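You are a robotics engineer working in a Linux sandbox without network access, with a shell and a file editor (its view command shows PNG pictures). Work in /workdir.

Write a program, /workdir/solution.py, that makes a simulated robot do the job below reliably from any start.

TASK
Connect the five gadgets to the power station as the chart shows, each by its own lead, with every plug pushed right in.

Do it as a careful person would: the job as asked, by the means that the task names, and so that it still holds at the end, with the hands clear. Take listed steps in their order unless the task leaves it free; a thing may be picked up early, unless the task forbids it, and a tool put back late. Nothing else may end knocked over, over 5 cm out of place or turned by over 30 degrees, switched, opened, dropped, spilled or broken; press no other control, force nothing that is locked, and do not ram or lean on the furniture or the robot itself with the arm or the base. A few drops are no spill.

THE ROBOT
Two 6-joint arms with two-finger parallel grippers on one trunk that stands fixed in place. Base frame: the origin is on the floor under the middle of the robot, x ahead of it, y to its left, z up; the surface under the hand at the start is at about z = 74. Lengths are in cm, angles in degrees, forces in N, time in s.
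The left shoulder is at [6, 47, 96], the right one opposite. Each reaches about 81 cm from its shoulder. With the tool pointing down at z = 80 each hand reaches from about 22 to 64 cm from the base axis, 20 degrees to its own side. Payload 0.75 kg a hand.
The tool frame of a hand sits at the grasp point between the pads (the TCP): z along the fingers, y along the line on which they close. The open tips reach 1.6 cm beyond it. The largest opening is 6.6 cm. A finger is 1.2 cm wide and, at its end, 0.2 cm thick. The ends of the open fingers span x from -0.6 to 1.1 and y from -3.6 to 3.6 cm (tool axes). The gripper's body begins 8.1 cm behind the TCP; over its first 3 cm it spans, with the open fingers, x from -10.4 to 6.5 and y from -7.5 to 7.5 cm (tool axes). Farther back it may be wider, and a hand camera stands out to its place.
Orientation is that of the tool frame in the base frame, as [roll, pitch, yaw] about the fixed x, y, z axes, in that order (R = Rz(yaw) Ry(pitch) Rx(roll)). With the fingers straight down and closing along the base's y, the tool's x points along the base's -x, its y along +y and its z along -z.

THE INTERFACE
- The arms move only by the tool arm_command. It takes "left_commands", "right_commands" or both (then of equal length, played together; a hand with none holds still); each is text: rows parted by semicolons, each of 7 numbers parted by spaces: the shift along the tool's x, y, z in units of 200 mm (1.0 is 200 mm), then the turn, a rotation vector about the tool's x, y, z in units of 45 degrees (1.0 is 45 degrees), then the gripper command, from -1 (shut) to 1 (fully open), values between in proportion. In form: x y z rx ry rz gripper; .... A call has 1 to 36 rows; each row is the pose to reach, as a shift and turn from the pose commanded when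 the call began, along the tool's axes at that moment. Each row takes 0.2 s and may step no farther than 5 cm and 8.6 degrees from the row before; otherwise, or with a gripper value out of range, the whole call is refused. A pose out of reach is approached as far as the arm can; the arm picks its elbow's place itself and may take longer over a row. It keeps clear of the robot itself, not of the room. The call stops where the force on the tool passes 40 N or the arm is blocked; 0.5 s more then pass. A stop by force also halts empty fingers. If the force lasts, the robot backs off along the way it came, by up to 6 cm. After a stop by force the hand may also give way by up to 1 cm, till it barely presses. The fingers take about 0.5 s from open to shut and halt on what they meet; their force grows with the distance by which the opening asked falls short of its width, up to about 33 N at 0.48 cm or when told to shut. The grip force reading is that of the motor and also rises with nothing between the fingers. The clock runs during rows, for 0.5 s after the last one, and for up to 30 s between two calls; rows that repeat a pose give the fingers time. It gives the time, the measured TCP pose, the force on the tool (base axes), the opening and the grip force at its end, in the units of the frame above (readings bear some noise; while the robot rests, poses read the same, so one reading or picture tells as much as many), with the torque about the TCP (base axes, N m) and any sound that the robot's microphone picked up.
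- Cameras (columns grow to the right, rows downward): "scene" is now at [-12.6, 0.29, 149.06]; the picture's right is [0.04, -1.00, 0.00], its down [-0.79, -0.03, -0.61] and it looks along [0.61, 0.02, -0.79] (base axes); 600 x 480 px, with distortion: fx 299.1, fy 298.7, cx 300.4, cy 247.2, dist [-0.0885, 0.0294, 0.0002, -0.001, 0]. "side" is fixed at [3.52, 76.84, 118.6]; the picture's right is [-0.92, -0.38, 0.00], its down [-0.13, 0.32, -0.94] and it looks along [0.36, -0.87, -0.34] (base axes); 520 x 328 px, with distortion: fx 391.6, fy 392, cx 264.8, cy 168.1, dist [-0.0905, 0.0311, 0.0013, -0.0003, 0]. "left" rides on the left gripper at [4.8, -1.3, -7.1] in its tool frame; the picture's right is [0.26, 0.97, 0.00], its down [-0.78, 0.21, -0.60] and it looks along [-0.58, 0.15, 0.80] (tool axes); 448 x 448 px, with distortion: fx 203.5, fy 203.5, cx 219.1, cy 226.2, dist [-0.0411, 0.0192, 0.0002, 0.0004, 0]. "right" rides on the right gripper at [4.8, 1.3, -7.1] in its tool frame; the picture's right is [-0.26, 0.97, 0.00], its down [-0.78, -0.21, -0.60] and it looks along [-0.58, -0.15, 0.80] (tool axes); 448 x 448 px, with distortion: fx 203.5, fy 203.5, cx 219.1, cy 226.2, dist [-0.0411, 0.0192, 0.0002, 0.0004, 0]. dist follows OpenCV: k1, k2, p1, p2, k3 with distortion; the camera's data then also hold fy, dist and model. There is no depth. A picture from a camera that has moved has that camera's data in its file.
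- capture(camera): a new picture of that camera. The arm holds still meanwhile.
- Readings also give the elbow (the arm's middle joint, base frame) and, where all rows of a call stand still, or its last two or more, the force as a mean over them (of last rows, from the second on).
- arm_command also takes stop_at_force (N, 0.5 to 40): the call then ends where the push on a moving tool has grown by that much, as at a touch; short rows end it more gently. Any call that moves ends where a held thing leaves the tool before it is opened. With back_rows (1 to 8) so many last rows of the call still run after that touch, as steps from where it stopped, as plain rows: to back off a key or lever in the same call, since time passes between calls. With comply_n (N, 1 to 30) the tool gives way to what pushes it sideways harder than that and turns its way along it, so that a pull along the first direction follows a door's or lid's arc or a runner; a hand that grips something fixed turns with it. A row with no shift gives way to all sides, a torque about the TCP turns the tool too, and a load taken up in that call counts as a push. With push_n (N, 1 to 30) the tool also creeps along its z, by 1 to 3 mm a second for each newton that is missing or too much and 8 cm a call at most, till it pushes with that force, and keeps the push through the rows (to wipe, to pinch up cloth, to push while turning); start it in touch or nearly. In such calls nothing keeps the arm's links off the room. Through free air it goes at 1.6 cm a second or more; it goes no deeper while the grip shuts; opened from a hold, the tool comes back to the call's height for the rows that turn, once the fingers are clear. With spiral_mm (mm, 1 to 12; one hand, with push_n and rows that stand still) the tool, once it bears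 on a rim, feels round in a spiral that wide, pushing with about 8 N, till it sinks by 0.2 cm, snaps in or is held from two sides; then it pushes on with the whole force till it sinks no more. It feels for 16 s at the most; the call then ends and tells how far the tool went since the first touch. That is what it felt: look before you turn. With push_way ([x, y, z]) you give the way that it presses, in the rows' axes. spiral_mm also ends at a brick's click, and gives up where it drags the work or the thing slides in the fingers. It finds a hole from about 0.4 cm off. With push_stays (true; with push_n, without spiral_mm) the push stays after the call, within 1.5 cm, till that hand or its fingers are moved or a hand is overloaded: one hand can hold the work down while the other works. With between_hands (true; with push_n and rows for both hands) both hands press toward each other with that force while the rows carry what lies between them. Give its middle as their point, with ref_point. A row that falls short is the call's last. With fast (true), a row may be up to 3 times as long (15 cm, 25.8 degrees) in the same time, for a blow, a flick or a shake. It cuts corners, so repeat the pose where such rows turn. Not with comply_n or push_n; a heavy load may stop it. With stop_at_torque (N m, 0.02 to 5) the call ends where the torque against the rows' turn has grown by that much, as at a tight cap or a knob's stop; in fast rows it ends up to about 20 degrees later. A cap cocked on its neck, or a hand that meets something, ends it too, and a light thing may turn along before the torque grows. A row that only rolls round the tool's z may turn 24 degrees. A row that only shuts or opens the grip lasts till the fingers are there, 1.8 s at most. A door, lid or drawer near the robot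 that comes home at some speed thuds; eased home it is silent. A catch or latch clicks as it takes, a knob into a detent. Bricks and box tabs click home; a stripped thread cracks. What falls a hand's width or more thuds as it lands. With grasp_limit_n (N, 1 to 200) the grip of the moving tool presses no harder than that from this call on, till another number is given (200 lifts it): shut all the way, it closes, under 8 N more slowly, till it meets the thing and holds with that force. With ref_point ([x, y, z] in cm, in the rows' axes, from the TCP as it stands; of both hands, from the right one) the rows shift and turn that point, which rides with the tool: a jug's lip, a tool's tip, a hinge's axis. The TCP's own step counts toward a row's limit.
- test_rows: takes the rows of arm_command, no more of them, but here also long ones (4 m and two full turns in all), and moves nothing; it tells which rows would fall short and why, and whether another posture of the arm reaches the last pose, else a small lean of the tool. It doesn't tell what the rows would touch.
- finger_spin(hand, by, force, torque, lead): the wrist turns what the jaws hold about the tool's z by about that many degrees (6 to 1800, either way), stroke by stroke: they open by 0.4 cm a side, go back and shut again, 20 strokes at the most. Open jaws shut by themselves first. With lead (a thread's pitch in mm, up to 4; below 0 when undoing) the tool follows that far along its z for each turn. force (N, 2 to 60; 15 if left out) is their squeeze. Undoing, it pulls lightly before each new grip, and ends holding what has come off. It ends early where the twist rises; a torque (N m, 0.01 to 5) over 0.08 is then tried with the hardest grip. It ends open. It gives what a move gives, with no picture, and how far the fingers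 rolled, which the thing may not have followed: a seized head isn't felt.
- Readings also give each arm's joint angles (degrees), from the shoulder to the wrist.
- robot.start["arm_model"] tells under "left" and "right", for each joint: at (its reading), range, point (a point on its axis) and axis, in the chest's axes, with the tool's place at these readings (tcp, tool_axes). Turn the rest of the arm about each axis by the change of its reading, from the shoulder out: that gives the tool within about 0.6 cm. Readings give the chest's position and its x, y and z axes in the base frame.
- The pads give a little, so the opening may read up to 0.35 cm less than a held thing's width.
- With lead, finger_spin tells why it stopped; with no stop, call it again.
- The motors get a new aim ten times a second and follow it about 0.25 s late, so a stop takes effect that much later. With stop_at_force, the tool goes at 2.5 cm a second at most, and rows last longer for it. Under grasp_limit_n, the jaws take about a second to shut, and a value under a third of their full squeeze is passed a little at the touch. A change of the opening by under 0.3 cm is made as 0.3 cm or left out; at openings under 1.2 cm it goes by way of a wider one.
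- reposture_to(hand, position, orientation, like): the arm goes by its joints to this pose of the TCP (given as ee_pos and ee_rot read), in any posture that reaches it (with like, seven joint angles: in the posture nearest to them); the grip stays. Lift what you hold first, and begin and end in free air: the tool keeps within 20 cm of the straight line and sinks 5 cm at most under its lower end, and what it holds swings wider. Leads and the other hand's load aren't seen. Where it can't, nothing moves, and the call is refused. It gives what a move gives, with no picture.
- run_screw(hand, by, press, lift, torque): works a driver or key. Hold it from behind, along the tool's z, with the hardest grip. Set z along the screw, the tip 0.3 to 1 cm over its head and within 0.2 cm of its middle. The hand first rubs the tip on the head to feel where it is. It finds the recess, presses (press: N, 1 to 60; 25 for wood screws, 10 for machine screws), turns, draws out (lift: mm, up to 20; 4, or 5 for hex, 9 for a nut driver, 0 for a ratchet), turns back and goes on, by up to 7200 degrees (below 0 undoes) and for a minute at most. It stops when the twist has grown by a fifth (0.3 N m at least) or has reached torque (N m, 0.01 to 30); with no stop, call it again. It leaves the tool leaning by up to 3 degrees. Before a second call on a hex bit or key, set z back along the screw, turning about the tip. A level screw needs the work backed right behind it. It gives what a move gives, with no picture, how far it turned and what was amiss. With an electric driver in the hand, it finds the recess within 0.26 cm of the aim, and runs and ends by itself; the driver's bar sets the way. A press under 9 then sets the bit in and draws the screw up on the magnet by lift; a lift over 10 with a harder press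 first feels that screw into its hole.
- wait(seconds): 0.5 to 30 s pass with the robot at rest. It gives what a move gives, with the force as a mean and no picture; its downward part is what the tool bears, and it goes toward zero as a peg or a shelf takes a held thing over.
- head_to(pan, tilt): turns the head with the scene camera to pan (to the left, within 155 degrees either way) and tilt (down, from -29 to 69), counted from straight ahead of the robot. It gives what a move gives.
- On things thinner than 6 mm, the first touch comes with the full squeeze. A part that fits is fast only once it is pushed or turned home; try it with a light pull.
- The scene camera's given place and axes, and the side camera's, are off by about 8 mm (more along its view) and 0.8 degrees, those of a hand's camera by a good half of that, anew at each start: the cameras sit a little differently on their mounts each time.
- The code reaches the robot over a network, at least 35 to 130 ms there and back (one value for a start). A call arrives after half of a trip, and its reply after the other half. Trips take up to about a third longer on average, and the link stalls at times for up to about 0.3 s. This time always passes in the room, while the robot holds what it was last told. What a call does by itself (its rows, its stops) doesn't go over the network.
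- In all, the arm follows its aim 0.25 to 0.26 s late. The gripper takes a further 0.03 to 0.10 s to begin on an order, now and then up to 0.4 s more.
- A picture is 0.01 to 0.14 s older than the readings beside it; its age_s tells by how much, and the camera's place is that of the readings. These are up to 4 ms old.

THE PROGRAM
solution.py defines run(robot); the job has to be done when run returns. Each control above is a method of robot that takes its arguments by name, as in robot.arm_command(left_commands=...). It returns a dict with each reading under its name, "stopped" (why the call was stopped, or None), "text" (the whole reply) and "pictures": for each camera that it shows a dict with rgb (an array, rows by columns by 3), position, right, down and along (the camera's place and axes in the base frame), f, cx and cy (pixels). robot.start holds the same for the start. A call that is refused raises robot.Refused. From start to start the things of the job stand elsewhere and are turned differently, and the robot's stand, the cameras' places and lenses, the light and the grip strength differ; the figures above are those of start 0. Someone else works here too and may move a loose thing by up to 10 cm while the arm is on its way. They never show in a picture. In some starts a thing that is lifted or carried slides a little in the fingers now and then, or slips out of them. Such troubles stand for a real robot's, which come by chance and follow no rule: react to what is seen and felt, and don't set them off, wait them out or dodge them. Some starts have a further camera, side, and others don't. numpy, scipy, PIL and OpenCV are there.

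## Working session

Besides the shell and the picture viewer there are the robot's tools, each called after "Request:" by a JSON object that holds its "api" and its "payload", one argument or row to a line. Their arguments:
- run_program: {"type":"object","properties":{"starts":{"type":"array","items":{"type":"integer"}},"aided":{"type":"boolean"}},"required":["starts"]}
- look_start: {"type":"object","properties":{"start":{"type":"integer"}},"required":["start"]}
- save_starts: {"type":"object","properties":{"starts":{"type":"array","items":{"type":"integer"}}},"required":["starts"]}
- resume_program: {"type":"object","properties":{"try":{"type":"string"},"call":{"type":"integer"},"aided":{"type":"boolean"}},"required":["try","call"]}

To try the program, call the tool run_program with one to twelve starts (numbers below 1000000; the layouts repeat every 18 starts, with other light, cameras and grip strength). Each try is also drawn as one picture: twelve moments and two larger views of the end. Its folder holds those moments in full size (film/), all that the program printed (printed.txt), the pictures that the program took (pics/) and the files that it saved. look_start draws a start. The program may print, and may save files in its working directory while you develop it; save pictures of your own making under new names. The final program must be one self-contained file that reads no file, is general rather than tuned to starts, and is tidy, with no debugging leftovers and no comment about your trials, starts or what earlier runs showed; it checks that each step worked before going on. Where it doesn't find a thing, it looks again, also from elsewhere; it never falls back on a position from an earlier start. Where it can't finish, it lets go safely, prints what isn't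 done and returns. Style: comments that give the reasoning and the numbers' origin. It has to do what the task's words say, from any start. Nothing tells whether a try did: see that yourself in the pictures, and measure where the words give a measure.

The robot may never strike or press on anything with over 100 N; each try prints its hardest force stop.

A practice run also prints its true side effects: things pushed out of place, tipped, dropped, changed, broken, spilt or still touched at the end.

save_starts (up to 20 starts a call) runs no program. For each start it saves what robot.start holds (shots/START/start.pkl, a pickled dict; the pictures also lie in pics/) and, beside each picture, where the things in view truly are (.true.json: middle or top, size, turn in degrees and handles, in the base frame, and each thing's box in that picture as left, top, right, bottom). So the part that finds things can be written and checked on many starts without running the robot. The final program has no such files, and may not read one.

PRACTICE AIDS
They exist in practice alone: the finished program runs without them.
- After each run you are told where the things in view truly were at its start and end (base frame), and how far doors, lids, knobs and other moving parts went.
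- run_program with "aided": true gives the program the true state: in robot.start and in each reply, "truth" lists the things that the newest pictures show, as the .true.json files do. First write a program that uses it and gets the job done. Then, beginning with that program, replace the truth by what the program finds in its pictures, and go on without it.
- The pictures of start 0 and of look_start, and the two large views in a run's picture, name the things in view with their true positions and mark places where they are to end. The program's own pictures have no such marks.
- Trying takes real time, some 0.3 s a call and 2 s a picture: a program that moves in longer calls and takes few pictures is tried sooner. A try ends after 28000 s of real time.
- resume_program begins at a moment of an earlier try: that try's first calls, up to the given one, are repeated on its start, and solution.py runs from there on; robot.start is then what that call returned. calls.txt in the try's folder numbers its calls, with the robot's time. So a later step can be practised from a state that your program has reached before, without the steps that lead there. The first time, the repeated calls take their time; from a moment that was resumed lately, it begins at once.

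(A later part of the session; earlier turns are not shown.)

```bash
cd /workdir; cat src/a_geom.py src/b_things.py
```

```text
"""Connects five gadgets to the power station as the chart shows.

Lengths are in cm, forces in N and angles in degrees, except in rotation vectors.
Unless said otherwise, places are in the frame of the board that carries everything:
origin in the middle of its top, x away from the robot, y to the left, z up.
"""
import contextlib
import itertools
import re

import cv2
import numpy as np
from scipy.optimize import least_squares, linear_sum_assignment
from scipy.spatial.transform import Rotation

X, Y, Z = AXES = np.eye(3)


class Setback(Exception):
    """A step did not work; it can be tried again after a fresh look."""


# ------------------------------------------------------------------ geometry

def unit(v):
    v = np.asarray(v, float)
    return v / np.maximum(np.linalg.norm(v, axis=-1, keepdims=True), 1e-9)


def norm(v):
    return float(np.linalg.norm(v))


def turn(vector):
    return Rotation.from_rotvec(vector).as_matrix()


def about(axis, degrees):
    return turn(axis * np.radians(degrees))


def pose(axes=AXES, place=(0, 0, 0)):
    T = np.eye(4)
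    T[:3, :3], T[:3, 3] = axes, place
    return T


def at(x, y, z):
    return pose(AXES, (x, y, z))


def inv(T):
    return pose(T[:3, :3].T, -T[:3, :3].T @ T[:3, 3])


def apply(T, points):
    return np.asarray(points, float) @ T[:3, :3].T + T[:3, 3]


def moved(T, step):
    """T shifted by step[:3] and turned about its own origin by step[3:]."""
    return pose(turn(step[3:]) @ T[:3, :3], T[:3, 3] + step[:3])


def by(x, y, z):
    """A step that only shifts."""
    return np.array([x, y, z, 0, 0, 0.0])


def step_to(A, B):
    """The step that moves pose A to pose B."""
    return np.r_[B[:3, 3] - A[:3, 3], Rotation.from_matrix(B[:3, :3] @ A[:3, :3].T).as_rotvec()]


def squared_up(axes):
    u, _, v = np.linalg.svd(np.asarray(axes, float))
    return u @ v


def heading(T):
    return float(np.degrees(np.arctan2(T[1, 0], T[0, 0])))


def hand_axes(tilt, yaw=0.0):
    """Fingers down, closing across the heading yaw, their tips tilted towards it."""
    return about(Z, yaw) @ about(Y, -tilt) @ np.diag([-1.0, 1.0, -1.0])


def spread(shift, degrees, lever=(0, 0, 0), axes=AXES):
    """Covariance of a step, from deviations along and about the given axes.

    lever leads from the point about which the thing may turn to its origin.
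    """
    sigma = np.r_[np.broadcast_to(shift, 3), np.radians(np.broadcast_to(degrees, 3))]
    A = np.eye(6)
    A[:3, 3:] = np.cross(AXES, lever).T
    A = A @ np.kron(np.eye(2), axes) * np.maximum(sigma, 1e-4)
    return A @ A.T


# ---------------------------------------------------------------- the things
# All sizes were measured on the kit, by fitting its edges in many pictures at once.

# An edge is sought as a step in a weighted sum of log R, G, B that is larger inside the
# thing than around it. Weights that sum to about zero are blind to shadows.
LIGHT = np.ones(3) / 3
CONTRAST = {
    'blue': (-.7, 0, .7), 'orange': (.9, 0, -.7), 'green': (-1, 1, 0), 'pink': (.4, -1.1, .7),
    'grey': (-.9, 0, .7), 'dark': (-.6, -.2, .2), 'wood': (1, 0, -1), 'glass': (-.6, .1, .6),
    'yellow': (.5, .5, -1), 'black': (-.9, 0, .5), 'purple': (0, -.8, .8),
    'red': (.7, -.9, 0), 'white': (-.3, 0, .9)}

BOARD_HALF = (20.0, 37.0)
BOARD_THICKNESS = 0.9
TABLE_Z = 74.0              # in the base frame, from the robot's description

# The housings stand in cradles that are open to the front: x and y of the middle of the
# front face, (depth, width, height), edge radius, colour, and the plug that they take.
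HOUSINGS = {
    'station': (7.95, 3.0, (11.0, 21.0, 8.45), 0.49, 'dark', 'wide'),
    'speaker': (13.35, 30.55, (5.5, 9.0, 7.52), 0.75, 'blue', 'flat'),
    'clock': (14.35, 20.05, (4.5, 7.78, 7.52), 0.63, 'orange', 'flat'),
    'fan': (12.85, -12.95, (6.0, 6.63, 4.58), 0.69, 'green', 'barrel'),
    'night light': (12.25, -22.45, (6.6, 6.66, 4.69), 0.61, 'pink', 'barrel'),
    'battery': (8.85, -31.95, (10.0, 6.86, 4.08), 0.72, 'grey', 'flat')}
TOPS = {'fan': 10.2, 'night light': 9.2}    # with the head and the dome on them
PORT_PITCH, PORT_Z, SOCKET_Z = 3.8, 3.2, 2.2

LEADS = ('red', 'yellow', 'black', 'white', 'purple')
CORD_LENGTH = 37.5
# A plug's frame: origin in the middle of its body, x towards its nose, y across its width.
BODY_LENGTH, SLEEVE_LENGTH, SLEEVE_RADII = 2.6, 0.9, (0.32, 0.24)
# kind: body (width, height, edge radius), nose (length, width, height, edge radius),
# and the opening that the gripper reads when it holds the body.
PLUGS = {
    'wide': ((1.7, 0.9, 0.3), (0.9, 1.2, 0.45, 0.03), 1.59),
    'flat': ((1.3, 0.8, 0.25), (0.7, 0.83, 0.26, 0.12), 1.19),
    'barrel': ((1.2, 1.2, 0.45), (1.0, 0.55, 0.55, 0.27), 1.08)}
EASY_DEPTH = {'wide': 0.35, 'flat': 0.43, 'barrel': 0.68}      # how far 8 N push a nose in

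# One finger in the tool frame, y counted outward from its pad; triangulated from the hand's
# camera at several openings. First its outline as (from, to, inward, samples), then two
# convex hulls that cover it.
FINGER_EDGES = (((0.55, 0.22, 1.28), (1.32, 1.56, -2.2), (-1, -0.3, -0.3), 12),
                ((0.19, 0.17, 1.57), (-0.32, 0.15, 1.56), (0, 1, -1), 3),
                ((-0.66, 0.15, 1.28), (-2.41, 0.56, -4.85), (0, 1, 0), 16))
FINGER_HULLS = (
    np.array([[0.48, 0.15, 1.6], [-0.58, 0.05, 1.6], [0.48, 0, 1.6], [-2.5, 0.55, -5.2],
              [1.55, 1.9, -3.2], [1.9, 0.6, -5.2]]),
    np.array([[1.55, 1.9, -3.2], [1.7, 2.8, -3.6], [1.9, 3.4, -4.3], [2.0, 3.6, -5.2],
              [2.2, 4.6, -8.0], [1.9, 0.5, -5.2], [-2.5, 0.5, -5.2], [-2.5, 0.9, -8.1],
              [1.9, 0.8, -8.1]]))
# The face of the gripper's body that is nearest the fingers, from the robot's description.
PALM = np.array(list(itertools.product(np.linspace(-10.4, 6.5, 7), np.linspace(-7.5, 7.5, 7), [-8.1])))
FINGERTIP = np.array([0, 0, 1.6])
# The corners with which an upright and a tilted finger meet the board, found by touching it.
TOES = np.array([[0, 0, 1.6], [0.9, 0, 1.3]])
WRIST = np.array([0, 0, -20.0])
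TRUNK_SHADOW = 22           # the trunk hides the table from the head up to this x in the base frame
FULL_OPENING = 6.6


def line(a, b, inward, contrast, count):
    """Samples of an edge, one a row: point, direction, inward direction, contrast."""
    a, b = np.asarray(a, float), np.asarray(b, float)
    rest = np.r_[unit(b - a), inward, contrast]
    return np.c_[np.linspace(a, b, count), np.tile(rest, (count, 1))]


def rectangle(middle, u, v, contrast, count):
    """The edges of a flat rectangle with half sides u and v, short of its corners."""
    return np.vstack([line(middle + s * a - 0.6 * b, middle + s * a + 0.6 * b, -s * unit(a),
                           contrast, count) for a, b in ((u, v), (v, u)) for s in (1, -1)])


def outline(middle, size, radius, eye, contrast, spacing=0.45, most=7):
    """The silhouette of a box with rounded edges, as seen from eye."""
    core = np.maximum(np.asarray(size) / 2 - radius, 1e-3)
    edges = []
    for k, sa, sb in itertools.product(range(3), (1, -1), (1, -1)):
        a, b = (k + 1) % 3, (k + 2) % 3
        p = middle + sa * core[a] * AXES[a] + sb * core[b] * AXES[b]
        out = unit((p - eye)[a] * AXES[b] - (p - eye)[b] * AXES[a])
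        if out[a] * sa * out[b] * sb >= 0:
            out = out * np.sign(out[a] * sa + out[b] * sb)
            reach = 0.85 * core[k] * AXES[k]
            count = int(np.clip(2 * core[k] / spacing, 2, most))
            edges.append(line(p + radius * out - reach, p + radius * out + reach, -out,
                              contrast, count))
    return np.vstack(edges)


def corner_arcs(size, radius, eye, contrast, count=16):
    """The parts of that silhouette that run round the box's corners."""
    first = unit(np.cross(eye, X + 0.01 * Y))
    out = np.array([about(unit(eye), 360 * (k + 0.5) / count) @ first for k in range(count)])
    points = np.sign(out) * (np.asarray(size) / 2 - radius) + radius * out
    return np.c_[points, np.cross(unit(eye), out), -out, np.tile(contrast, (count, 1))]


def placed(edges, T):
    R = T[:3, :3].T
    return np.c_[apply(T, edges[:, :3]), edges[:, 3:6] @ R, edges[:, 6:9] @ R, edges[:, 9:]]


def crossings(eye, points, middle, size):
    """Whether each ray from eye through a point meets a box, and if so before the point."""
    ray = points - eye
    ray = np.where(np.abs(ray) < 1e-6, 1e-6, ray)
    a, b = (middle - size / 2 - eye) / ray, (middle + size / 2 - eye) / ray
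    enter, leave = np.minimum(a, b).max(1), np.maximum(a, b).min(1)
    meets = (enter < leave) & (enter > 0)
    return meets, meets & (enter < 0.97)


class Housing:
    """The station or a gadget. Its frame has its origin at the foot of its front face."""

    def __init__(self, name):
        x, y, size, self.radius, self.colour, self.kind = HOUSINGS[name]
        self.name, self.pose, self.size = name, at(x, y, 0), np.array(size)
        self.middle, self.top = self.size * (0.5, 0, 0.5), TOPS.get(name, size[2])

    def mouth(self, port=3):
        """A socket's place. Port 1 is the leftmost; a gadget's one socket is in the middle."""
        return np.array([0, (3 - port) * PORT_PITCH, PORT_Z if self.kind == 'wide' else SOCKET_Z])

    def edges(self, eye):
        edges = [outline(self.middle, self.size, self.radius, eye, CONTRAST[self.colour],
                         most=14 if self.kind == 'wide' else 7)]
        if self.name == 'clock':        # its display
            edges.append(rectangle(5.4 * Z, 3.156 * Y, 1.532 * Z, CONTRAST['glass'], 5))
        if norm(eye) > 50:              # from so far, a socket is no more than a pixel or two
            return np.vstack(edges)
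        if self.kind == 'wide':         # each port is a dark hole in a light frame
            for port in range(1, 6):
                edges += [rectangle(self.mouth(port), 1.305 * Y, 0.853 * Z, 0.7 * LIGHT, 4),
                          rectangle(self.mouth(port), 0.655 * Y, 0.26 * Z, -0.7 * LIGHT, 3)]
        elif self.kind == 'flat':
            edges.append(rectangle(self.mouth(), 0.433 * Y, 0.153 * Z, -0.7 * LIGHT, 3))
        else:
            rim = np.array([about(X, a) @ Y for a in range(0, 360, 30)])
            edges.append(np.c_[self.mouth() + 0.282 * rim, np.cross(rim, X), -rim,
                               np.tile(-0.7 * LIGHT, (len(rim), 1))])
        return np.vstack(edges)


class Kit:
    """The board with the housings on it."""

    def __init__(self):
        self.housings = [Housing(name) for name in HOUSINGS]
        self.station, *self.gadgets = self.housings

    def hides(self, eye, points, margin=-0.45):
        """Which points lie behind a housing, or with a margin above zero, near its outline."""
        hidden = np.zeros(len(points), bool)
        for housing in self.housings:
            local = inv(housing.pose)
            hidden |= crossings(apply(local, eye), apply(local, points), housing.middle,
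                                housing.size + 2 * margin)[1 if margin < 0 else 0]
        return hidden

    def edges(self, eye):
        (dx, dy), wood = BOARD_HALF, CONTRAST['wood']
        edges = [line((-18, s * dy, 0), (12, s * dy, 0), -s * Y, wood, 12) for s in (1, -1)]
        edges.append(line((-dx, -35, 0), (-dx, 35, 0), X, wood, 20))
        edges += [placed(h.edges(apply(inv(h.pose), eye)), h.pose) for h in self.housings]
        edges = np.vstack(edges)
        return edges[~self.hides(eye, edges[:, :3])]

    def clear_of(self, tool, opening):
        """Whether a hand keeps 0.4 cm off every housing."""
        fingers = np.vstack(FINGER_HULLS) + opening / 2 * Y
        hand = np.vstack([PALM, fingers, fingers * (1, -1, 1)])
        for housing in self.housings:
            points = apply(inv(housing.pose) @ tool, hand)
            over = np.all(np.abs(points - housing.middle)[:, :2] < housing.size[:2] / 2 + 0.4, 1)
            if np.any(points[over, 2] < housing.top + 0.4):
                return False
        return True


def finger_edges(opening):
    edges = []
    for mirror in ((1, 1, 1), (1, -1, 1)):
        for a, b, inward, count in FINGER_EDGES:
            a, b = (a + opening / 2 * Y) * mirror, (b + opening / 2 * Y) * mirror
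            edges.append(line(a, b, np.multiply(inward, mirror), -LIGHT, count))
    return np.vstack(edges)


def plug_edges(kind, colour, eye, with_nose=True):
    """A plug's silhouette: body, the cord's tapering sleeve, and the metal nose."""
    (width, height, radius), nose, _ = PLUGS[kind]
    size, contrast = np.array([BODY_LENGTH, width, height]), CONTRAST[colour]
    body = np.vstack([outline(np.zeros(3), size, radius, eye, contrast, spacing=0.2, most=9),
                      corner_arcs(size, radius, eye, contrast)])
    root, end = -BODY_LENGTH / 2 * X, -(BODY_LENGTH / 2 + SLEEVE_LENGTH) * X
    sleeve_box = (root + end) / 2, np.array([SLEEVE_LENGTH, 0.66, 0.66])
    body = body[~crossings(eye, body[:, :3], *sleeve_box)[0]]
    side = unit(np.cross(X, eye))
    rest = [line(root - 0.1 * X + s * SLEEVE_RADII[0] * side, end + s * SLEEVE_RADII[1] * side,
                 -s * side, contrast, 5) for s in (1, -1)]
    middle = (BODY_LENGTH + nose[0]) / 2 * X
    if colour == 'white':       # it makes no edge against its nose
        body = body[~crossings(eye, body[:, :3], middle, np.add(nose[:3], 0.1))[0]]
    if with_nose:
        rest.append(outline(middle, nose[:3], nose[3], eye, CONTRAST['grey'], spacing=0.2))
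    rest = np.vstack(rest)
    return np.vstack([body, rest[~crossings(eye, rest[:, :3], np.zeros(3), size + 0.06)[0]]])


def box_corners(middle, size):
    return middle + np.array(list(itertools.product((-0.5, 0.5), repeat=3))) * size
```

```bash
cd /workdir; cat src/c_view.py src/d_arm.py
```

```text
# ------------------------------------------------------------------ pictures

def sample(image, uv):
    """The image's values at any array of pixel places."""
    uv = np.asarray(uv, np.float32)
    count = uv.size // 2
    table = np.zeros((-(-count // 1024) * 1024, 2), np.float32)
    table[:count] = uv.reshape(-1, 2)
    out = cv2.remap(image, table.reshape(-1, 1024, 2), None, cv2.INTER_LINEAR,
                    borderMode=cv2.BORDER_REPLICATE)
    return out.reshape((-1,) + image.shape[2:])[:count].reshape(uv.shape[:-1] + image.shape[2:])


def camera_pose(picture):
    axes = np.array([picture['right'], picture['down'], picture['along']]).T
    return pose(squared_up(axes), picture['position'])


class Fit:
    """A pose found in a picture, its covariance, and how many edge samples agree with it."""

    def __init__(self, found, cov, agreeing, visible):
        self.pose, self.cov, self.agreeing, self.visible = found, cov, agreeing, visible
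        self.share = agreeing / max(visible, 1)


class View:
    """A picture, its camera's pose, and a mask of what the hand hides in it."""

    def __init__(self, picture):
        self.rgb = np.asarray(picture['rgb'])[:, :, :3]
        self.focal = np.array([picture['f'], picture.get('fy', picture['f'])])
        self.centre = np.array([picture['cx'], picture['cy']])
        self.distortion = np.array(picture.get('dist', np.zeros(5)), float)
        self.given = self.camera = camera_pose(picture)
        # The offset of 20 grey levels keeps the grain of dark parts from making edges.
        self.log = np.log(cv2.GaussianBlur(self.rgb.astype(np.float32), (0, 0), 0.7) + 20)
        self.hidden = np.zeros(self.rgb.shape[:2], np.uint8)

    def project(self, points, limit=9.0):
        """Pixel places of points in the camera's frame."""
        xy = np.clip(points[..., :2] / np.maximum(points[..., 2:], 0.5), -30, 30)
        x, y = xy[..., 0], xy[..., 1]
        k1, k2, p1, p2, k3 = self.distortion
        r2 = np.minimum(x * x + y * y, limit)
        scale = 1 + r2 * (k1 + r2 * (k2 + r2 * k3))
        return np.stack([x * scale + 2 * p1 * x * y + p2 * (r2 + 2 * x * x),
                         y * scale + p1 * (r2 + 2 * y * y) + 2 * p2 * x * y],
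                        -1) * self.focal + self.centre

    def pixels(self, points):
        return self.project(apply(inv(self.camera), points))

    def shows(self, uv):
        inside = np.all((uv > 3) & (uv < np.array(self.hidden.shape[::-1]) - 4), -1)
        return inside & (sample(self.hidden, uv) == 0)

    def hide(self, hull, margin, hidden=1):
        """Masks or unmasks a convex thing, given by its corners in the camera's frame."""
        share = np.linspace(0, 1, 4)[:, None, None, None]
        points = (hull[:, None] + (hull[None] - hull[:, None]) * share).reshape(-1, 3)
        corners = cv2.convexHull(np.round(self.project(points, 1.2)).astype(np.int32))
        cv2.fillConvexPoly(self.hidden, corners, hidden)
        cv2.polylines(self.hidden, [corners], True, hidden, 2 * margin + 1)

    def lay_out(self, model, T):
        """The model's edges at pose T, with their pixel places and inward normals."""
        relative = inv(self.camera) @ T
        edges = model(inv(relative)[:3, 3])
        seen = placed(edges, relative)
        uv = self.project(seen[:, :3])
        along = unit(self.project(seen[:, :3] + 0.02 * seen[:, 3:6]) - uv)
        normal = np.c_[-along[:, 1], along[:, 0]]
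        inward = self.project(seen[:, :3] + 0.02 * seen[:, 6:9]) - uv
        normal *= np.sign(np.sum(normal * inward, 1))[:, None]
        ahead = seen[:, 2] > 2
        return edges[ahead], uv[ahead], normal[ahead]

    def nearest_steps(self, uv, normal, contrast, reach):
        """Offset and height of the best step within reach pixels along each normal."""
        offset = np.arange(-reach - 1.5, reach + 1.6, 0.5)
        strip = sample(self.log, uv[:, None] + offset[None, :, None] * normal[:, None])
        profile = np.einsum('nkc,nc->nk', strip, contrast)
        rise, offset = profile[:, 4:] - profile[:, :-4], offset[2:-2]
        k = 1 + np.argmax((rise * (1 - 0.4 * (offset / reach) ** 2))[:, 1:-1], 1)
        i = np.arange(len(k))
        k = (k + (rise[i, k + 1] > rise[i, k]) * (k < len(offset) - 2)
             - (rise[i, k - 1] > rise[i, k]) * (k > 1))
        a, b, c = rise[i, k - 1], rise[i, k], rise[i, k + 1]
        peak = (b >= a) & (b >= c)
        return offset[k] + 0.25 * (a - c) / np.minimum(a - 2 * b + c, -1e-6) * peak, b * peak

    def fit(self, model, guess, cov, reaches=(4, 3, 2), start=None):
        """Moves a model from its guessed pose onto the picture's edges (a Kalman update).

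        Edges are good to about 0.3 pixels, but neighbours err alike, so each counts as 0.7.
        """
        prior = information = np.linalg.inv(cov)
        step = np.zeros(6) if start is None else step_to(guess, start)
        for reach in reaches:
            edges, uv, normal = self.lay_out(model, moved(guess, step))
            visible = self.shows(uv) if len(uv) else np.zeros(0, bool)
            if visible.sum() < 4:
                return Fit(guess, cov, 0, 0)
            offset, height = self.nearest_steps(uv, normal, edges[:, 9:], reach)
            use = visible & (height > 0.06)
            points, normal = edges[use, :3], normal[use]
            found = uv[use] + offset[use, None] * normal

            def misses(s):
                return np.sum((self.pixels(apply(moved(guess, s), points)) - found) * normal, 1)

            for _ in range(3):
                miss = misses(step)
                J = np.array([(misses(step + 1e-4 * d) - miss) / 1e-4 for d in np.eye(6)]).T
                weight = (np.minimum(height[use] / 0.2, 1) / 0.7) ** 2 / (1 + (4 * miss / reach) ** 2)
                information = prior + J.T @ (J * weight[:, None])
                step = step - np.linalg.solve(information, J.T @ (weight * miss) + prior @ step)
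        agreeing = int(np.sum(np.abs(misses(step)) < 0.8))
        return Fit(moved(guess, step), np.linalg.inv(information), agreeing, int(visible.sum()))

    def search(self, model, guess, cov, tries=4000, keep=4, reaches=(8, 6, 4, 3, 2)):
        """Like fit, for a guess that may be far off: it starts from the best of many poses."""
        edges, uv, normal = self.lay_out(model, guess)
        if len(edges) < 4:
            return Fit(guess, cov, 0, 0)
        steps = np.random.default_rng(0).multivariate_normal(np.zeros(6), cov, tries)
        smooth, scores = cv2.GaussianBlur(self.log, (0, 0), 1.5), []
        arms = edges[:, :3] @ guess[:3, :3].T
        for part in np.array_split(steps, max(tries // 500, 1)):
            points = arms @ turn(part[:, 3:]).transpose(0, 2, 1) + part[:, None, :3]
            uv = self.pixels(points + guess[:3, 3])
            rise = np.sum((sample(smooth, uv + 3 * normal) - sample(smooth, uv - 3 * normal))
                          * edges[:, 9:], -1)
            scores.append(np.sum(np.clip(rise, -0.1, 0.3) * self.shows(uv), 1))
        best = steps[np.argsort(-np.concatenate(scores))[:keep]]
        fits = [self.fit(model, guess, cov, reaches, moved(guess, s)) for s in best]
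        return max(fits, key=lambda f: f.agreeing)


# ------------------------------------------------------------------ the arms

JOINTS = [0, 1, 3, 4, 5, 6]     # the third reading is no joint
# Joint stiffness in N m per radian, from how far the tool trails its command under load.
STIFFNESS = np.array([170, 220, 260, 100, 155, 40.0])
# What is fitted for an arm, with its likely size: six joint zero errors (degrees), a shift
# of the shoulder, and a shift of the finger model on the wrist.
ERROR_MEAN = np.r_[np.zeros(9), 0.14, 0, 0.2]
ERROR_SIGMA = np.r_[np.full(6, 3.0), 1.5, 1.5, 1.0, 0.08, 0.08, 0.08]
# Upper arm and forearm add up to 60.6 cm; a nearly straight arm steers poorly.
LONGEST_REACH = 58.5
# The robot keeps upright fingertips beyond this x, as it reads them, and so its hand off its
# body. Tilted ones must stay out by 0.3 of the wrist's setback more, and as the hand is wide,
# turning it helps only from 50 degrees on (all mapped with test_rows).
NEAREST_X = 25.1
# Heights of the TCP on its way. A held plug passes just over those that are in, so as to lift
# little cord; open fingers pass over a twisted cord too, which can curl up 7 cm high.
CARRY_HEIGHT, EMPTY_HEIGHT = 8.5, 13.0
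TILTS = np.arange(0, 38)        # beyond these, the hand's camera would come near the board


class Arm:
    """One arm, with the calibration that turns its readings into true poses."""

    def __init__(self, job, side):
        start = job.robot.start
        self.job, self.side, self.sign = job, side, 1 if side == 'left' else -1
        self.model = start['arm_model'][side]
        self.chest = pose(squared_up(np.array(start['chest axes']).T), start['chest position'])
        self.shoulder = apply(self.chest, self.model['point'][1])
        self.errors = ERROR_MEAN.copy()
        self.take_readings(start)
        self.command, self.opening = self.reading, FULL_OPENING
        self.given_mount = self.mount = inv(self.reading) @ camera_pose(start['pictures'][side])
        self.parked = False
        self.plug = self.held = None    # what it holds, and that plug's pose in the tool's frame

    def take_readings(self, reply):
        def read(name):
            return np.array(reply[f'{self.side}_{name}'], float)

        axes = Rotation.from_euler('xyz', read('ee_rot'), degrees=True).as_matrix()
        self.reading = pose(axes, read('ee_pos'))
        self.angles = read('joint angles')[JOINTS]
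        self.gap = float(read('finger_gap'))

    # -- kinematics, in the base frame

    def chain(self, angles):
        """The tool's pose, and each joint's axis and a point on it."""
        T, axes, points = self.chest, [], []
        for k, angle in zip(JOINTS, angles):
            axis, point = unit(self.model['axis'][k]), np.array(self.model['point'][k])
            axes.append(T[:3, :3] @ axis)
            points.append(apply(T, point))
            R = about(axis, angle - self.model['at'][k])
            T = T @ pose(R, point - R @ point)
        tool = pose(squared_up(np.array(self.model['tool_axes']).T), self.model['tcp'])
        return T @ tool, np.array(axes), np.array(points)

    def jacobian(self, angles):
        """The tool's pose, and its step for one degree of each joint."""
        T, axes, points = self.chain(angles)
        return T, np.radians(np.c_[np.cross(axes, T[:3, 3] - points), axes].T)

    def angles_for(self, target):
        angles, scale = self.angles.copy(), np.array([1, 1, 1, 20, 20, 20])
        for _ in range(25):
            T, J = self.jacobian(angles)
            J *= scale[:, None]
            change = np.linalg.solve(J.T @ J + 1e-4 * np.eye(6), J.T @ (step_to(T, target) * scale))
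            angles += change / max(1, norm(change) / 20)
            if norm(change) < 0.05:
                break
        return angles

    def correction(self, angles, errors):
        return at(*errors[6:9]) @ self.chain(angles + errors[:6])[0] @ inv(self.chain(angles)[0])

    def truly(self, reading, angles, errors=None):
        errors = self.errors if errors is None else errors
        return self.correction(angles, errors) @ reading @ at(*errors[9:])

    def give(self, point, force):
        """The step by which a command has to lead for the arm to press so at a tool point."""
        T, axes, points = self.chain(self.angles)
        levers = np.cross(axes, apply(T, point) - points) / 100
        R = self.job.board[:3, :3]
        bend = levers @ (R @ force) / STIFFNESS
        return np.r_[bend @ np.cross(axes, T[:3, 3] - points) @ R, bend @ axes @ R]

    # -- poses in the board's frame

    def tool(self):
        return inv(self.job.board) @ self.truly(self.reading, self.angles)

    def reading_for(self, target):
        wanted = reading = self.job.board @ target @ at(*-self.errors[9:])
        for _ in range(2):
            reading = inv(self.correction(self.angles_for(reading), self.errors)) @ wanted
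        return reading

    def to_shoulder(self, wrists):
        return apply(inv(self.job.board), self.shoulder + self.errors[6:9]) - wrists

    def within_reach(self, target, reach=LONGEST_REACH - 2):
        """The target, drawn level towards the shoulder as far as it has to be."""
        way = self.to_shoulder(apply(target, WRIST))
        return at(*max(norm(way) - reach, 0) * unit(way * (1, 1, 0))) @ target

    def strain(self, places, margin=0.0):
        """The cost of having the fingertips at each place (x, y, z, yaw) with each of TILTS.

        Tilting draws the wrist back and so adds reach, but the pads then cover less of a plug.
        """
        x, y, z, yaw = np.moveaxis(np.asarray(places, float)[..., None], -2, 0)
        length, yaw, tilt = norm(FINGERTIP - WRIST), np.radians(yaw), np.radians(TILTS)
        back = length * np.sin(tilt)
        wrists = np.stack([x - back * np.cos(yaw), y - back * np.sin(yaw),
                           z + length * np.cos(tilt)], -1)
        out = -self.to_shoulder(wrists)
        nearest = NEAREST_X - self.reading_for(pose(hand_axes(15), -10 * X))[0, 3] - 10
        spare = np.minimum(LONGEST_REACH - np.linalg.norm(out, axis=-1),
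                           x - 0.3 * back * np.clip(1.6 * np.cos(yaw), -1, 1) - nearest) - margin
        # The last joint ends at 175 degrees; tilting adds up to 25 to this estimate of it.
        twist = np.degrees(np.abs(yaw - np.arctan2(out[..., 1], out[..., 0])))
        cost = np.abs(TILTS - 15) / 15 + np.maximum(3 - spare, 0) ** 2 / 4
        return np.where((spare < 0) | (twist > 150) | (np.abs(yaw) > 3), np.inf, cost)

    # -- moving

    def send(self, commands, opening=None, pace=3.0, rest=1, **options):
        """Plays a path of commanded poses. Tells whether it ran to its end."""
        self.opening = self.opening if opening is None else opening
        grip = np.clip(2 * self.opening / FULL_OPENING - 1, -1, 1)
        path, last = [], self.command
        for command in commands:
            step = step_to(last, command)
            count = int(max(norm(step[:3]) / pace, np.degrees(norm(step[3:])) / 7)) + 1
            path += [moved(last, step * (k + 1) / count) for k in range(count)]
            last = command
        path += [last] * rest
        self.parked = False
        for first in range(0, len(path), 36):
            part = path[first:first + 36]
            rows = [step_to(np.eye(4), inv(self.command) @ T) for T in part]
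            text = ';'.join(' '.join(f'{v:.5f}' for v in (*r[:3] / 20, *r[3:] * 4 / np.pi, grip))
                            for r in rows)
            reply = self.job.call('arm_command', **{f'{self.side}_commands': text}, **options)
            self.take_readings(reply)
            self.command = part[-1]
            if reply['stopped']:
                self.command = self.reading     # the robot goes on from where the tool got to
                return False
            short = re.search(r'\(row (\d+):.*?short by ([\d.]+) cm and ([\d.]+) deg', reply['text'])
            if short:       # it ends with that row, and goes on from the nearest pose in reach
                asked = part[int(short[1]) - 1]
                back = unit(step_to(asked, self.reading).reshape(2, 3))
                back *= [[float(short[2])], [np.radians(float(short[3]))]]
                self.command = moved(asked, back.ravel())
                missing = step_to(self.command, path[-1])
                return norm(missing[:3]) < 3 and norm(missing[3:]) < 0.1
        return True

    def move(self, *targets, **how):
        """Goes through true poses in free air; the tool may come to rest 1 cm off."""
        if not self.send([self.reading_for(T) for T in targets], **how):
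            raise Setback(f'the {self.side} arm was stopped on its way')

    def stepped(self, command, step):
        """A command with a step added that is given in the board's axes."""
        R = self.job.board[:3, :3]
        return moved(command, np.r_[R @ step[:3], R @ step[3:]])

    def shift(self, step, **how):
        return self.send([self.stepped(self.command, step)], **how)

    def nudge(self, target, gain=1.0):
        """Moves on by what is still missing, which takes out sag and friction.

        Friction holds the shoulder till its command has turned back by over 2 degrees, or 2 cm
        at the tool. So fine moves go down or outward, which both lower the upper arm, and what
        would raise it is left to the other joints, at the price of a slight tilt.
        """
        step = step_to(self.tool(), target) * gain
        J = np.kron(np.eye(2), self.job.board[:3, :3].T) @ self.jacobian(self.angles)[1]
        if np.linalg.solve(J, step)[1] * J[2, 1] > 0:
            J, weight = np.delete(J, 1, 1), np.array([1, 1, 1, 6, 6, 6])
            step = J @ np.linalg.lstsq(J * weight[:, None], step * weight, rcond=None)[0]
        if not self.shift(step):
            raise Setback(f'the {self.side} arm met something')
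        self.job.note('nudge', step_to(self.tool(), target) * (1, 1, 1, 57, 57, 57))

    def reach(self, target, within=0.15):
        for _ in range(4):
            self.nudge(target)
            if norm(step_to(self.tool(), target)[:3]) < within:
                break

    def toe_height(self):
        return apply(self.tool(), TOES)[:, 2].min()

    def set_opening(self, opening, **options):
        self.send([], opening, rest=3, **options)

    def touch_down(self):
        """Presses the fingertips on the board with 9 N. Returns the height that this reads as."""
        down = by(0, 0, -max(self.toe_height(), 0.3)) + self.give(FINGERTIP, -9 * Z)
        if not self.shift(down, pace=0.4, rest=3):
            raise Setback(f'the {self.side} hand met something on the board')
        return self.toe_height()

    def raised(self, tool):
        height = CARRY_HEIGHT if self.plug else EMPTY_HEIGHT
        return self.within_reach(at(0, 0, max(height - tool[2, 3], 0)) @ tool, LONGEST_REACH)

    def rise(self):
        """Straight up with the fingers as they are: opening would sweep plugs aside."""
        if self.job.board is not None and self.tool()[2, 3] < CARRY_HEIGHT - 2.5:
            self.send([self.reading_for(self.raised(at(-0.5, 0, 0) @ self.tool()))], pace=2)

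    def park(self):
        """Out to its own side, clear of the other arm and of the head's view."""
        if not self.parked:
            self.rise()
            place = pose(hand_axes(0), (28, 40 * self.sign, 98))
            self.parked = self.send([place], FULL_OPENING, pace=4)
            # Sag and friction leave up to 1 cm and 2 degrees. More means that the robot's own
            # command is no longer the one kept here.
            off = step_to(self.command, self.reading)
            self.job.note('park', self.side, off * (1, 1, 1, 57, 57, 57))
            if self.parked and (norm(off[:3]) > 1.6 or norm(off[3:]) > np.radians(3.5)):
                self.command = self.reading

    # -- seeing

    def look(self):
        view = self.job.picture(self.side)
        view.reading, view.angles, view.gap = view.given @ inv(self.given_mount), self.angles, self.gap
        self.place_view(view)
        return view

    def place_view(self, view):
        view.tool = inv(self.job.board) @ self.truly(view.reading, view.angles)
        view.camera = view.tool @ self.mount
        self.hide_fingers(view, (1, -1))

    def hide_fingers(self, view, sides):
        view.hidden[:] = 0
        for hull, side in itertools.product(FINGER_HULLS, sides):
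            view.hide(apply(inv(self.mount), (hull + view.gap / 2 * Y) * (1, side, 1)), 2)

    def fit_mount(self, views):
        """Finds the camera's true place on the hand from the outline of the fingers."""
        fingers, cov = np.eye(4), spread(0.55, 0.35, lever=-self.given_mount[:3, 3])
        for k, view in enumerate(views):
            view.camera = self.given_mount
            view.hidden[:] = 0
            model = lambda eye, gap=view.gap: finger_edges(gap)
            found = view.fit(model, fingers, cov) if k else view.search(model, fingers, cov, 12000)
            if found.share < 0.6:
                return False
            fingers, cov = found.pose, found.cov
        self.mount = inv(fingers) @ self.given_mount
        return True

    def fit_errors(self, views):
        """Fits the errors to the cameras' poses that the board's edges gave.

        Returns each view's misfit in units of what the model leaves, 0.08 cm and 0.3 degrees.
        """
        scale = np.r_[np.full(3, 1 / 0.08), np.full(3, 1 / np.radians(0.3))]

        def misfits(errors):
            return np.array([step_to(self.truly(v.reading, v.angles, errors) @ self.mount,
                                     self.job.board @ v.measured) * scale for v in views])

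        def residuals(errors):
            miss = misfits(errors)
            size = np.linalg.norm(miss, axis=1, keepdims=True)
            soft = miss / (1 + (size / 3) ** 2) ** 0.3      # one wrong view must not rule
            return np.r_[soft.ravel(), (errors - ERROR_MEAN) / ERROR_SIGMA]

        self.errors = least_squares(residuals, self.errors, x_scale=ERROR_SIGMA, max_nfev=20).x
        return np.linalg.norm(misfits(self.errors), axis=1)
```

```bash
cd /workdir; cat src/e_plugs.py src/f_plug.py src/f2_chart.py
```

```text
# ------------------------------------------------------------- finding plugs

# (log R/G, log B/G) of each lead less that of the board's wood. Taken against the wood,
# these hardly change with the light or a camera's colour cast.
HUES = {'red': (0.87, 0.27), 'yellow': (-0.01, -0.9), 'purple': (0.16, 1.08),
        'black': (-0.2, 0.39), 'white': (-0.2, 0.39)}


def ramp(value, zero, one):
    return np.clip((value - zero) / (one - zero), 0, 1)


def on_board(points, margin=0.0):
    return np.all(np.abs(points[..., :2]) < np.array(BOARD_HALF) - margin, -1)


class Colours:
    """How much each pixel of a view looks like each lead, from 0 to 1."""

    def __init__(self, view, kit):
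        self.view = view
        height, width = view.hidden.shape
        uv = np.stack(np.meshgrid(np.arange(width), np.arange(height)), -1).astype(np.float32)
        lens = np.array([[view.focal[0], 0, view.centre[0]], [0, view.focal[1], view.centre[1]],
                         [0, 0, 1]])
        xy = cv2.undistortPoints(uv.reshape(-1, 1, 2), lens, view.distortion).reshape(-1, 2)
        rays, eye = np.c_[xy, np.ones(len(xy))] @ view.camera[:3, :3].T, view.camera[:3, 3]
        ground = eye + rays * (eye[2] / np.maximum(-rays[:, 2:], 1e-3))
        free = (on_board(ground, -14) & (ground[:, 0] < 13) & ~kit.hides(eye, ground, 0.4)
                & (view.hidden.ravel() == 0))
        self.ground, self.free = ground.reshape(height, width, 3), free.reshape(height, width)
        wood = self.free & on_board(self.ground, 0.3)
        log = np.log(cv2.GaussianBlur(view.rgb.astype(np.float32), (0, 0), 0.7) + 6)
        hue = log[..., ::2] - log[..., 1:2]
        self.hue = hue - (np.median(hue[wood], 0) if wood.sum() > 500 else (0.22, -0.4))
        # Black and white differ in brightness alone: against their surroundings, black is
        # about 1.1 darker in log G and white 0.35 brighter. The grey table has their hue.
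        grey = np.clip(40 * log[..., 1], 0, 255).astype(np.uint8)
        window = 2 * int(np.clip(2.5 * view.focal[0] / eye[2], 8, 50)) + 1
        grey[~self.free] = np.median(grey[self.free]) if self.free.any() else 0
        self.lighter = log[..., 1] - cv2.medianBlur(grey, window) / 40
        self.wood, self.maps = wood, {}

    def of(self, colour):
        if colour not in self.maps:
            hue = np.array(HUES[colour], np.float32)
            share = self.hue @ hue / (hue @ hue)
            aside = np.linalg.norm(self.hue - np.clip(share, -0.5, 2)[..., None] * hue, axis=-1)
            likeness = ramp(share, 0.2, 0.75)
            if colour == 'black':       # its sides mirror the wood, but are darker than shadows
                likeness = ramp(np.minimum(share, 1) - 0.8 * self.lighter, 0.6, 1.1)
                likeness *= ramp(self.lighter + 0.2 * ~self.wood, -0.2, -0.45)
            elif colour == 'white':
                likeness *= ramp(self.lighter - 0.45 * ~self.wood, -0.4, -0.2)
                # Where purple blurs into wood, the mixture is grey too.
                likeness *= ramp(cv2.dilate(self.hue[..., 1], np.ones((5, 5))), 0.7, 0.55)
            likeness *= ramp(aside / np.maximum(share, 1), 0.32, 0.16)
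            self.maps[colour] = (likeness * self.free).astype(np.float32)
        return self.maps[colour]

    def from_above(self, image, middle, half, per_cm, height=0.5):
        """The image laid onto a level plane, and the place of each of its cells."""
        steps = np.arange(-half, half + 1e-6, 1 / per_cm)
        cells = np.stack(np.meshgrid(middle[0] + steps, middle[1] + steps, [height],
                                     indexing='ij'), -1)[:, :, 0]
        ahead = apply(inv(self.view.camera), cells)[..., 2] > 2
        uv = self.view.pixels(cells)
        return sample(image, uv) * (ahead & self.view.shows(uv)), cells

    def cords(self, colours):
        """Like of, for several leads. Hard shadows can be as dark as black, but keep the wood's hue."""
        return np.max([self.of(colour) for colour in colours], 0) * (np.abs(self.hue).max(2) > 0.15)


def lying(kind, x, y, yaw, on_edge=False):
    width, height, _ = PLUGS[kind][0]
    return pose(about(Z, yaw) @ about(X, 90 * on_edge), (x, y, (width if on_edge else height) / 2))


def likeness(colours, colour, kind, T, shifts=np.zeros((1, 3))):
    """How well a plug at T, shifted by each of shifts, matches: colour inside, none outside."""
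    view, image = colours.view, colours.of(colour)
    eye = apply(inv(T), view.camera[:3, 3])
    edges = placed(plug_edges(kind, colour, eye, False), T)
    gap = max(0.13, 1.1 * norm(eye) / view.focal[0])        # just over a pixel
    cord = apply(T, np.outer([-1.6, -2.0, -2.4, -2.8], X))
    core = apply(T, np.outer([-0.8, -0.3, 0.3, 0.8], X))

    def mean(points):
        return sample(image, view.pixels(points + shifts[:, None])).mean(1)

    border = mean(edges[:, :3] + gap * edges[:, 6:9]) - mean(edges[:, :3] - gap * edges[:, 6:9])
    return 0.7 * border + 0.15 * mean(cord) + 0.15 * mean(core)


class Sighting:
    def __init__(self, kind, found, score):
        self.kind, self.pose, self.score = kind, found, score


def lying_spread(T, shift, yaw):
    """A plug lies flat, give or take a cord under it."""
    return spread((shift, shift, 0.06), (4, 2, yaw), axes=about(Z, heading(T)))


def sight(colours, colour, kind, on_edge, T):
    """Fits a plug that lies about at T, and scores it from 0 to 1."""
    view = colours.view
    reach = max(0.25 * view.focal[0] / norm((T - view.camera)[:3, 3]), 2)
    found = view.fit(lambda eye: plug_edges(kind, colour, eye), T, lying_spread(T, 0.3, 10),
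                     (reach, 2, 2))
    score = 0.7 * likeness(colours, colour, kind, found.pose)[0] + 0.3 * found.share
    # Plugs are rarely on edge; shadows on the grey table can pass for black or white.
    score -= 0.05 * on_edge + 0.2 * (colour in ('black', 'white') and not on_board(T[:3, 3]))
    return Sighting(kind, found.pose, score)


def spot_plugs(colours, colour, kinds, middle, half):
    """For each thick patch of the colour within half of middle, what it may be, best first."""
    view, per_cm = colours.view, 10
    above, cells = colours.from_above(colours.of(colour), middle, half, per_cm)
    patch = (cv2.GaussianBlur(above, (0, 0), 1) > 0.45).astype(np.uint8)
    thickness = cv2.GaussianBlur(cv2.distanceTransform(patch, cv2.DIST_L2, 5), (0, 0), 2) / per_cm
    # What is much thicker than a plug is the table, the floor or the robot's trunk.
    thickness *= cv2.distanceTransform((thickness < 1.3).astype(np.uint8), cv2.DIST_L2, 5) > 3 * per_cm
    thickness *= thickness > 0.28       # a cord is 0.175 to either side, a plug at least 0.4
    thickness += (thickness > 0) & on_board(cells)      # these are tried first
    patches = []
    for _ in range(6):
        k = np.unravel_index(np.argmax(thickness), thickness.shape)
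        if not thickness[k]:
            break
        place = cells[k]
        thickness[np.linalg.norm(cells - place, axis=-1) < 1.4] = 0
        grid = np.arange(-1, 1.01, 0.167)
        shifts = np.array(list(itertools.product(grid, grid, [0])))
        turned = [(likeness(colours, colour, kinds[0], lying(kinds[0], *place[:2], yaw), shifts)
                   .max(), yaw) for yaw in range(-180, 180, 15)]
        sightings = []
        for kind, on_edge in itertools.product(kinds, (False, True)):
            if on_edge and kind == 'barrel':
                continue
            tried = []
            for _, yaw in sorted(turned, reverse=True)[:4]:
                T = lying(kind, *place[:2], yaw, on_edge)
                scores = likeness(colours, colour, kind, T, shifts)
                tried.append((scores.max(), at(*shifts[np.argmax(scores)]) @ T))
            T = max(tried, key=lambda t: t[0])[1]
            ways = [sight(colours, colour, kind, on_edge, pose(about(Z, back) @ T[:3, :3], T[:3, 3]))
                    for back in (0, 180)]
            sightings.append(max(ways, key=lambda s: s.score))
        patches.append(sorted(sightings, key=lambda s: -s.score))
    patches.sort(key=lambda p: -p[0].score)
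    return [p for k, p in enumerate(patches)
            if all(norm(p[0].pose[:3, 3] - q[0].pose[:3, 3]) > 1 for q in patches[:k])]




def match(plugs, patches, least, doubt):
    """Pairs a lead's plugs with patches: each plug with its sighting, if it has one.

    The kinds look much alike, so a sighting may score by doubt less than its patch's best.
    One that is 10 cm or more from the plug's last place loses as much. Only the score above
    least counts, so that two poor pairs do not outweigh a good one.
    """
    best = [[next(s for s in patch if s.kind == plug.kind) for patch in patches] for plug in plugs]
    gain = np.zeros((len(plugs), len(patches)))
    for i, k in np.ndindex(*gain.shape):
        seen, last = best[i][k], plugs[i].pose
        far = 0 if last is None else min(norm((seen.pose - last)[:2, 3]) / 10, 1)
        if seen.score > max(least + far * doubt / 2, patches[k][0].score - doubt):
            gain[i, k] = max(seen.score - least - far * doubt, 0.01)
    return [(plugs[i], best[i][k]) for i, k in zip(*linear_sum_assignment(-gain)) if gain[i, k]]



def room_map(view, kit, per_cm=4):
    """A function that tells how far places on the board are from cords, plugs and edges.

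    From the head a cord is one pixel wide and too pale for its hue to tell, so anything counts
    that stands out from its surroundings by more than the wood's grain does.
    """
    around = np.log(cv2.medianBlur(np.ascontiguousarray(view.rgb), 7).astype(np.float32) + 20)
    change = view.log - cv2.GaussianBlur(around, (0, 0), 0.7)
    marks = np.linalg.norm(change - 0.82 * change.mean(2, keepdims=True), axis=2)
    xs, ys = (np.arange(-half, half, 1 / per_cm) for half in BOARD_HALF)
    cells = np.stack(np.meshgrid(xs, ys, [0.3], indexing='ij'), -1)[:, :, 0]
    uv = view.pixels(cells)
    busy = ((sample(marks, uv) > 0.045) & on_board(cells, 2)) | ~view.shows(uv)
    busy |= kit.hides(view.camera[:3, 3], cells.reshape(-1, 3), 0).reshape(busy.shape)
    room = cv2.distanceTransform((~busy).astype(np.uint8), cv2.DIST_L2, 5) / per_cm
    return lambda points: sample(room, (points[..., ::-1] + BOARD_HALF[::-1]) * per_cm)


# ----------------------------------------------------------- plugs and cords

# Points along a plug and the first of its cord, which other cords have to keep off.
SPINE = np.array([-2.4, -1.2, 0, 1.2, 2.2])
EASY_SPAN = 34              # ends of a cord that lie farther apart than this pull at each other
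WIDE_LOOP = 15              # a narrower loop of cord rolls a flat plug onto its edge (see loop_width)
LOOP_MARGIN = 2.5           # by how much a cord's true course may differ from cord_course
FINGER_PLAY = 0.6           # between an open finger and a plug: four times the arm's scatter


class Plug:
    def __init__(self, colour, housing, port=3):
        self.colour, self.kind, self.housing, self.port = colour, housing.kind, housing, port
        self.name = f'{colour} {"wide" if self.kind == "wide" else "small"} plug'
        (self.width, self.height, _), self.nose, self.held_gap = PLUGS[self.kind]
        self.tip = (BODY_LENGTH / 2 + self.nose[0]) * X
        self.finger_room = (0.9, self.width / 2 + FINGER_PLAY + 0.4)    # half length and width
        self.pose = None        # where it was last seen
        self.state = 'loose'    # or 'in' once it has snapped, then 'checked' or 'doubtful'
        self.mate = None        # the lead's other end
        self.setbacks = self.carried = self.set_aside = self.dragged = self.tipped = 0
        self.pushed_again = self.askew = 0
        self.side = None        # see side_of
        self.wound_up = False   # its cord has to be spread out before it will lie flat
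        self.laid = []          # the places to which it has been carried
        self.tried = []         # the arm and the place of each time that it was to be taken

    @property
    def socket(self):
        return self.housing.pose @ at(*self.housing.mouth(self.port))

    @property
    def home(self):
        return self.socket @ at(-BODY_LENGTH / 2, 0, 0)

    @property
    def place(self):
        """Its pose for planning, whether or not it has been found."""
        return self.home if self.pose is None else self.pose

    def edges(self, with_nose=True):
        return lambda eye: plug_edges(self.kind, self.colour, eye, with_nose)

    def socket_edges(self, eye):
        """Its housing's edges in its socket's frame."""
        mouth = self.housing.mouth(self.port)
        return placed(self.housing.edges(eye + mouth), at(*-mouth))

    def hide_in(self, view, place, margin=2):
        """Masks the plug at that place, with the first of its cord."""
        relative = inv(view.camera) @ place
        for middle, size in ((0 * X, (BODY_LENGTH, self.width, self.height)),
                             (self.tip - self.nose[0] / 2 * X, self.nose[:3]),
                             (-2 * X, (1.6, 0.6, 0.6))):
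            corners = apply(relative, box_corners(middle, size))
            if corners[:, 2].min() > 1:
                view.hide(corners, margin)


def tail(place):
    return apply(place, -(BODY_LENGTH / 2 + SLEEVE_LENGTH) * X)[:2]


def cord_course(a, b):
    """Roughly where a cord comes to lie between plugs at poses a and b.

    It is stiff enough to spread into a parabola that bulges towards the robot.
    """
    a, b = tail(a), tail(b)
    t = np.linspace(0, 1, 60)[:, None]
    for depth in np.arange(20, 0, -0.5):
        course = a + (b - a) * t - 4 * depth * t * (1 - t) * (1, 0)
        if np.linalg.norm(np.diff(course, axis=0), axis=1).sum() < CORD_LENGTH:
            break
    return course


def outside(course, points):
    """How far points lie outside the loop that a cord forms with the housings; inside is < 0."""
    loop = np.vstack([(20, course[0, 1]), course, (20, course[-1, 1])]).astype(np.float32)
    return -np.array([cv2.pointPolygonTest(loop, tuple(map(float, p[:2])), True) for p in points])


def loop(plug):
    """The course of the plug's cord once both its ends are in."""
    return cord_course(plug.home, plug.mate.home)


def under(course, plug, loose):
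    """The loose plugs of other leads that the plug's cord would cover or come close to on that
    course. One that has been set aside already is not moved again for a near thing."""
    return [p for p in loose if p.colour != plug.colour
            and outside(course, [p.pose[:2, 3]])[0] < LOOP_MARGIN - 1.3 * p.set_aside]


def shut_in(plug, loose):
    """Those under the plug's loop that belong outside it."""
    return [p for p in under(loop(plug), plug, loose) if outside(loop(plug), [tail(p.home)])[0] > 0]


def long_way(plug):
    """How far an end of its lead has yet to go, if that is more than the cord's length, else 0."""
    way = max(abs(p.place[1, 3] - p.home[1, 3]) for p in (plug, plug.mate))
    return way * (way > CORD_LENGTH)


def lead_order(waiting):
    """A plug of each lead, in the order in which to finish the leads.

    A plug that is carried out of another lead's loop hooks that cord and pulls it out of its
    socket. So a loop's place is cleared first, and the lead goes first that needs the least of it.
    A lead with a long way to go comes last: its cord would sweep up any plug that lies about.
    """
    order, lying_about = [], waiting
    while waiting:
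        first = min(waiting, key=lambda p: (long_way(p), len(shut_in(p, lying_about)),
                                            p.mate.state == 'loose', -p.carried))
        cleared = under(loop(first), first, lying_about)
        waiting = [p for p in waiting if p.colour != first.colour]
        lying_about = [p for p in lying_about if p in waiting and p not in cleared]
        order.append(first)
    return order


def side_of(plug):
    """1 if it lay to the left of its mate before either was moved, else -1."""
    return plug.side or (1 if plug.pose[1, 3] > plug.mate.place[1, 3] else -1)


def winding(plug):
    """Its heading, counted the way it has swung, which is away from its mate."""
    return side_of(plug) * ((side_of(plug) * heading(plug.pose) + 120) % 360 - 120)


def loop_width(plug, footings):
    """How far its mate's tail is from its axis if it lies so; below 0 the cord crosses itself."""
    (dx, dy), yaw = (footings[..., :2] - tail(plug.mate.place)).T, np.radians(footings[..., 3])
    return (dy * np.cos(yaw) - dx * np.sin(yaw)) * side_of(plug)


def lead_on(plug):
    """How far its socket is on its own side of its mate; below 0 the ends have to change sides."""
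    return (plug.socket[1, 3] - plug.mate.place[1, 3]) * side_of(plug)


def span(plug):
    return norm(tail(plug.home) - tail(plug.mate.place))


def cords_near(colours, plug):
    """Points at which cords show within 6 cm of a lying plug, in that plug's frame."""
    view, per_cm = colours.view, 5
    hidden = view.hidden.copy()
    maps = []       # a tight mask shows other cords even where they touch the plug
    for leads, margin in ((set(LEADS) - {plug.colour}, 1), ([plug.colour], 4)):
        plug.hide_in(view, plug.pose, margin)
        maps.append(colours.from_above(colours.cords(leads), plug.pose[:2, 3], 6, per_cm))
    (others, cells), (own, _) = maps
    view.hidden = hidden
    local = apply(inv(level(plug.pose)), cells)[..., :2]
    own *= np.abs(local[..., 1]) > -0.6 - 0.6 * local[..., 0]    # not the cord that leaves it
    marks = np.maximum(others, own) > 0.5
    # The plug's own shadow can pass for black, but only in specks under 2 cm long.
    _, labels, boxes, _ = cv2.connectedComponentsWithStats(cv2.dilate(np.uint8(marks), None))
    return local[marks & (np.hypot(boxes[:, 2] - 2, boxes[:, 3] - 2) > 2 * per_cm)[labels]]


def clearance(cords, middle, half):
    """How far the cords keep outside a rectangle in the plug's frame; below 0 they enter it."""
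    return np.max(np.abs(cords - middle) - half, axis=1).min(initial=2.0)


def level(place, height=0.0):
    return pose(about(Z, heading(place)), (*place[:2, 3], height))


# ----------------------------------------------------------------- the chart

# The card leans back by 30 degrees behind the board. In its frame x points into it, y left
# and z up along it from its foot. Each row, from port 1 down, holds a dark box with the
# port's number, a bar in the lead's colour and a box in the gadget's colour.
CARD_SIZE = (41.4, 31.2)
ROWS = 26.2 - 3.3 * np.arange(5)
PORT_BOX, BAR, GADGET_BOX = (19.6, 12.5), (11.0, -0.8), (-2.2, -19.3)       # from y, to y
BAR_BELOW = 0.75
# Log R, G, B of the inks less those of the paper, as the head's camera sees them.
LEAD_INKS = {'red': (-.33, -.75, -.75), 'yellow': (-.1, -.2, -.58), 'black': (-.9, -.9, -.9),
             'white': (0, 0, 0), 'purple': (-.48, -.6, -.32)}
GADGET_INKS = {'fan': (-.5, -.22, -.36), 'speaker': (-.86, -.56, -.21), 'battery': (-.48, -.45, -.39),
               'night light': (-.07, -.3, -.2), 'clock': (-.06, -.37, -.78)}


def chart_edges(eye):
    width, height = CARD_SIZE
    edges = [line((0, s * width / 2, 12), (0, s * width / 2, height - 1), -s * Y, LIGHT, 10)
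             for s in (1, -1)]
    edges.append(line((0, 1 - width / 2, height), (0, width / 2 - 1, height), -Z, LIGHT, 20))
    for z, (left, right) in itertools.product(ROWS, (PORT_BOX, GADGET_BOX)):
        edges.append(rectangle(np.array([0, (left + right) / 2, z]), (left - right) / 2 * Y,
                               1.3 * Z, -LIGHT, 3))
    return np.vstack(edges)


def read_chart(view):
    """The lead and the gadget of ports 1 to 5, or None if the picture leaves any doubt."""
    card = view.search(chart_edges, pose(about(Y, 30), (24, 0, -BOARD_THICKNESS)),
                       spread((3, 7, 0.3), (0.3, 1, 6)), 40000, 12, (4, 3, 2, 2))
    if card.share < 0.5:
        return None

    def colour(span, z):
        points = np.linspace((0, span[0], z), (0, span[1], z), 40)
        return np.median(sample(view.log, view.pixels(apply(card.pose, points))), 0)

    def names(inks, span, offsets):
        paper = colour(span, ROWS[-1] - 6)
        seen = [np.mean([colour(span, z + dz) for dz in offsets], 0) - paper for z in ROWS]
        ranked = []
        for order in itertools.permutations(inks):
            miss = np.array([inks[name] for name in order]) - seen
            # Blur and shadows change the brightness far more than the hue.
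            ranked.append((norm(miss - 0.7 * miss.mean(1, keepdims=True)), order))
        (best, order), (second, _) = sorted(ranked)[:2]
        return order if best < 0.8 * second else None

    leads, gadgets = names(LEAD_INKS, BAR, [-BAR_BELOW]), names(GADGET_INKS, GADGET_BOX, (0.8, -0.8))
    return list(zip(leads, gadgets)) if leads and gadgets else None
```

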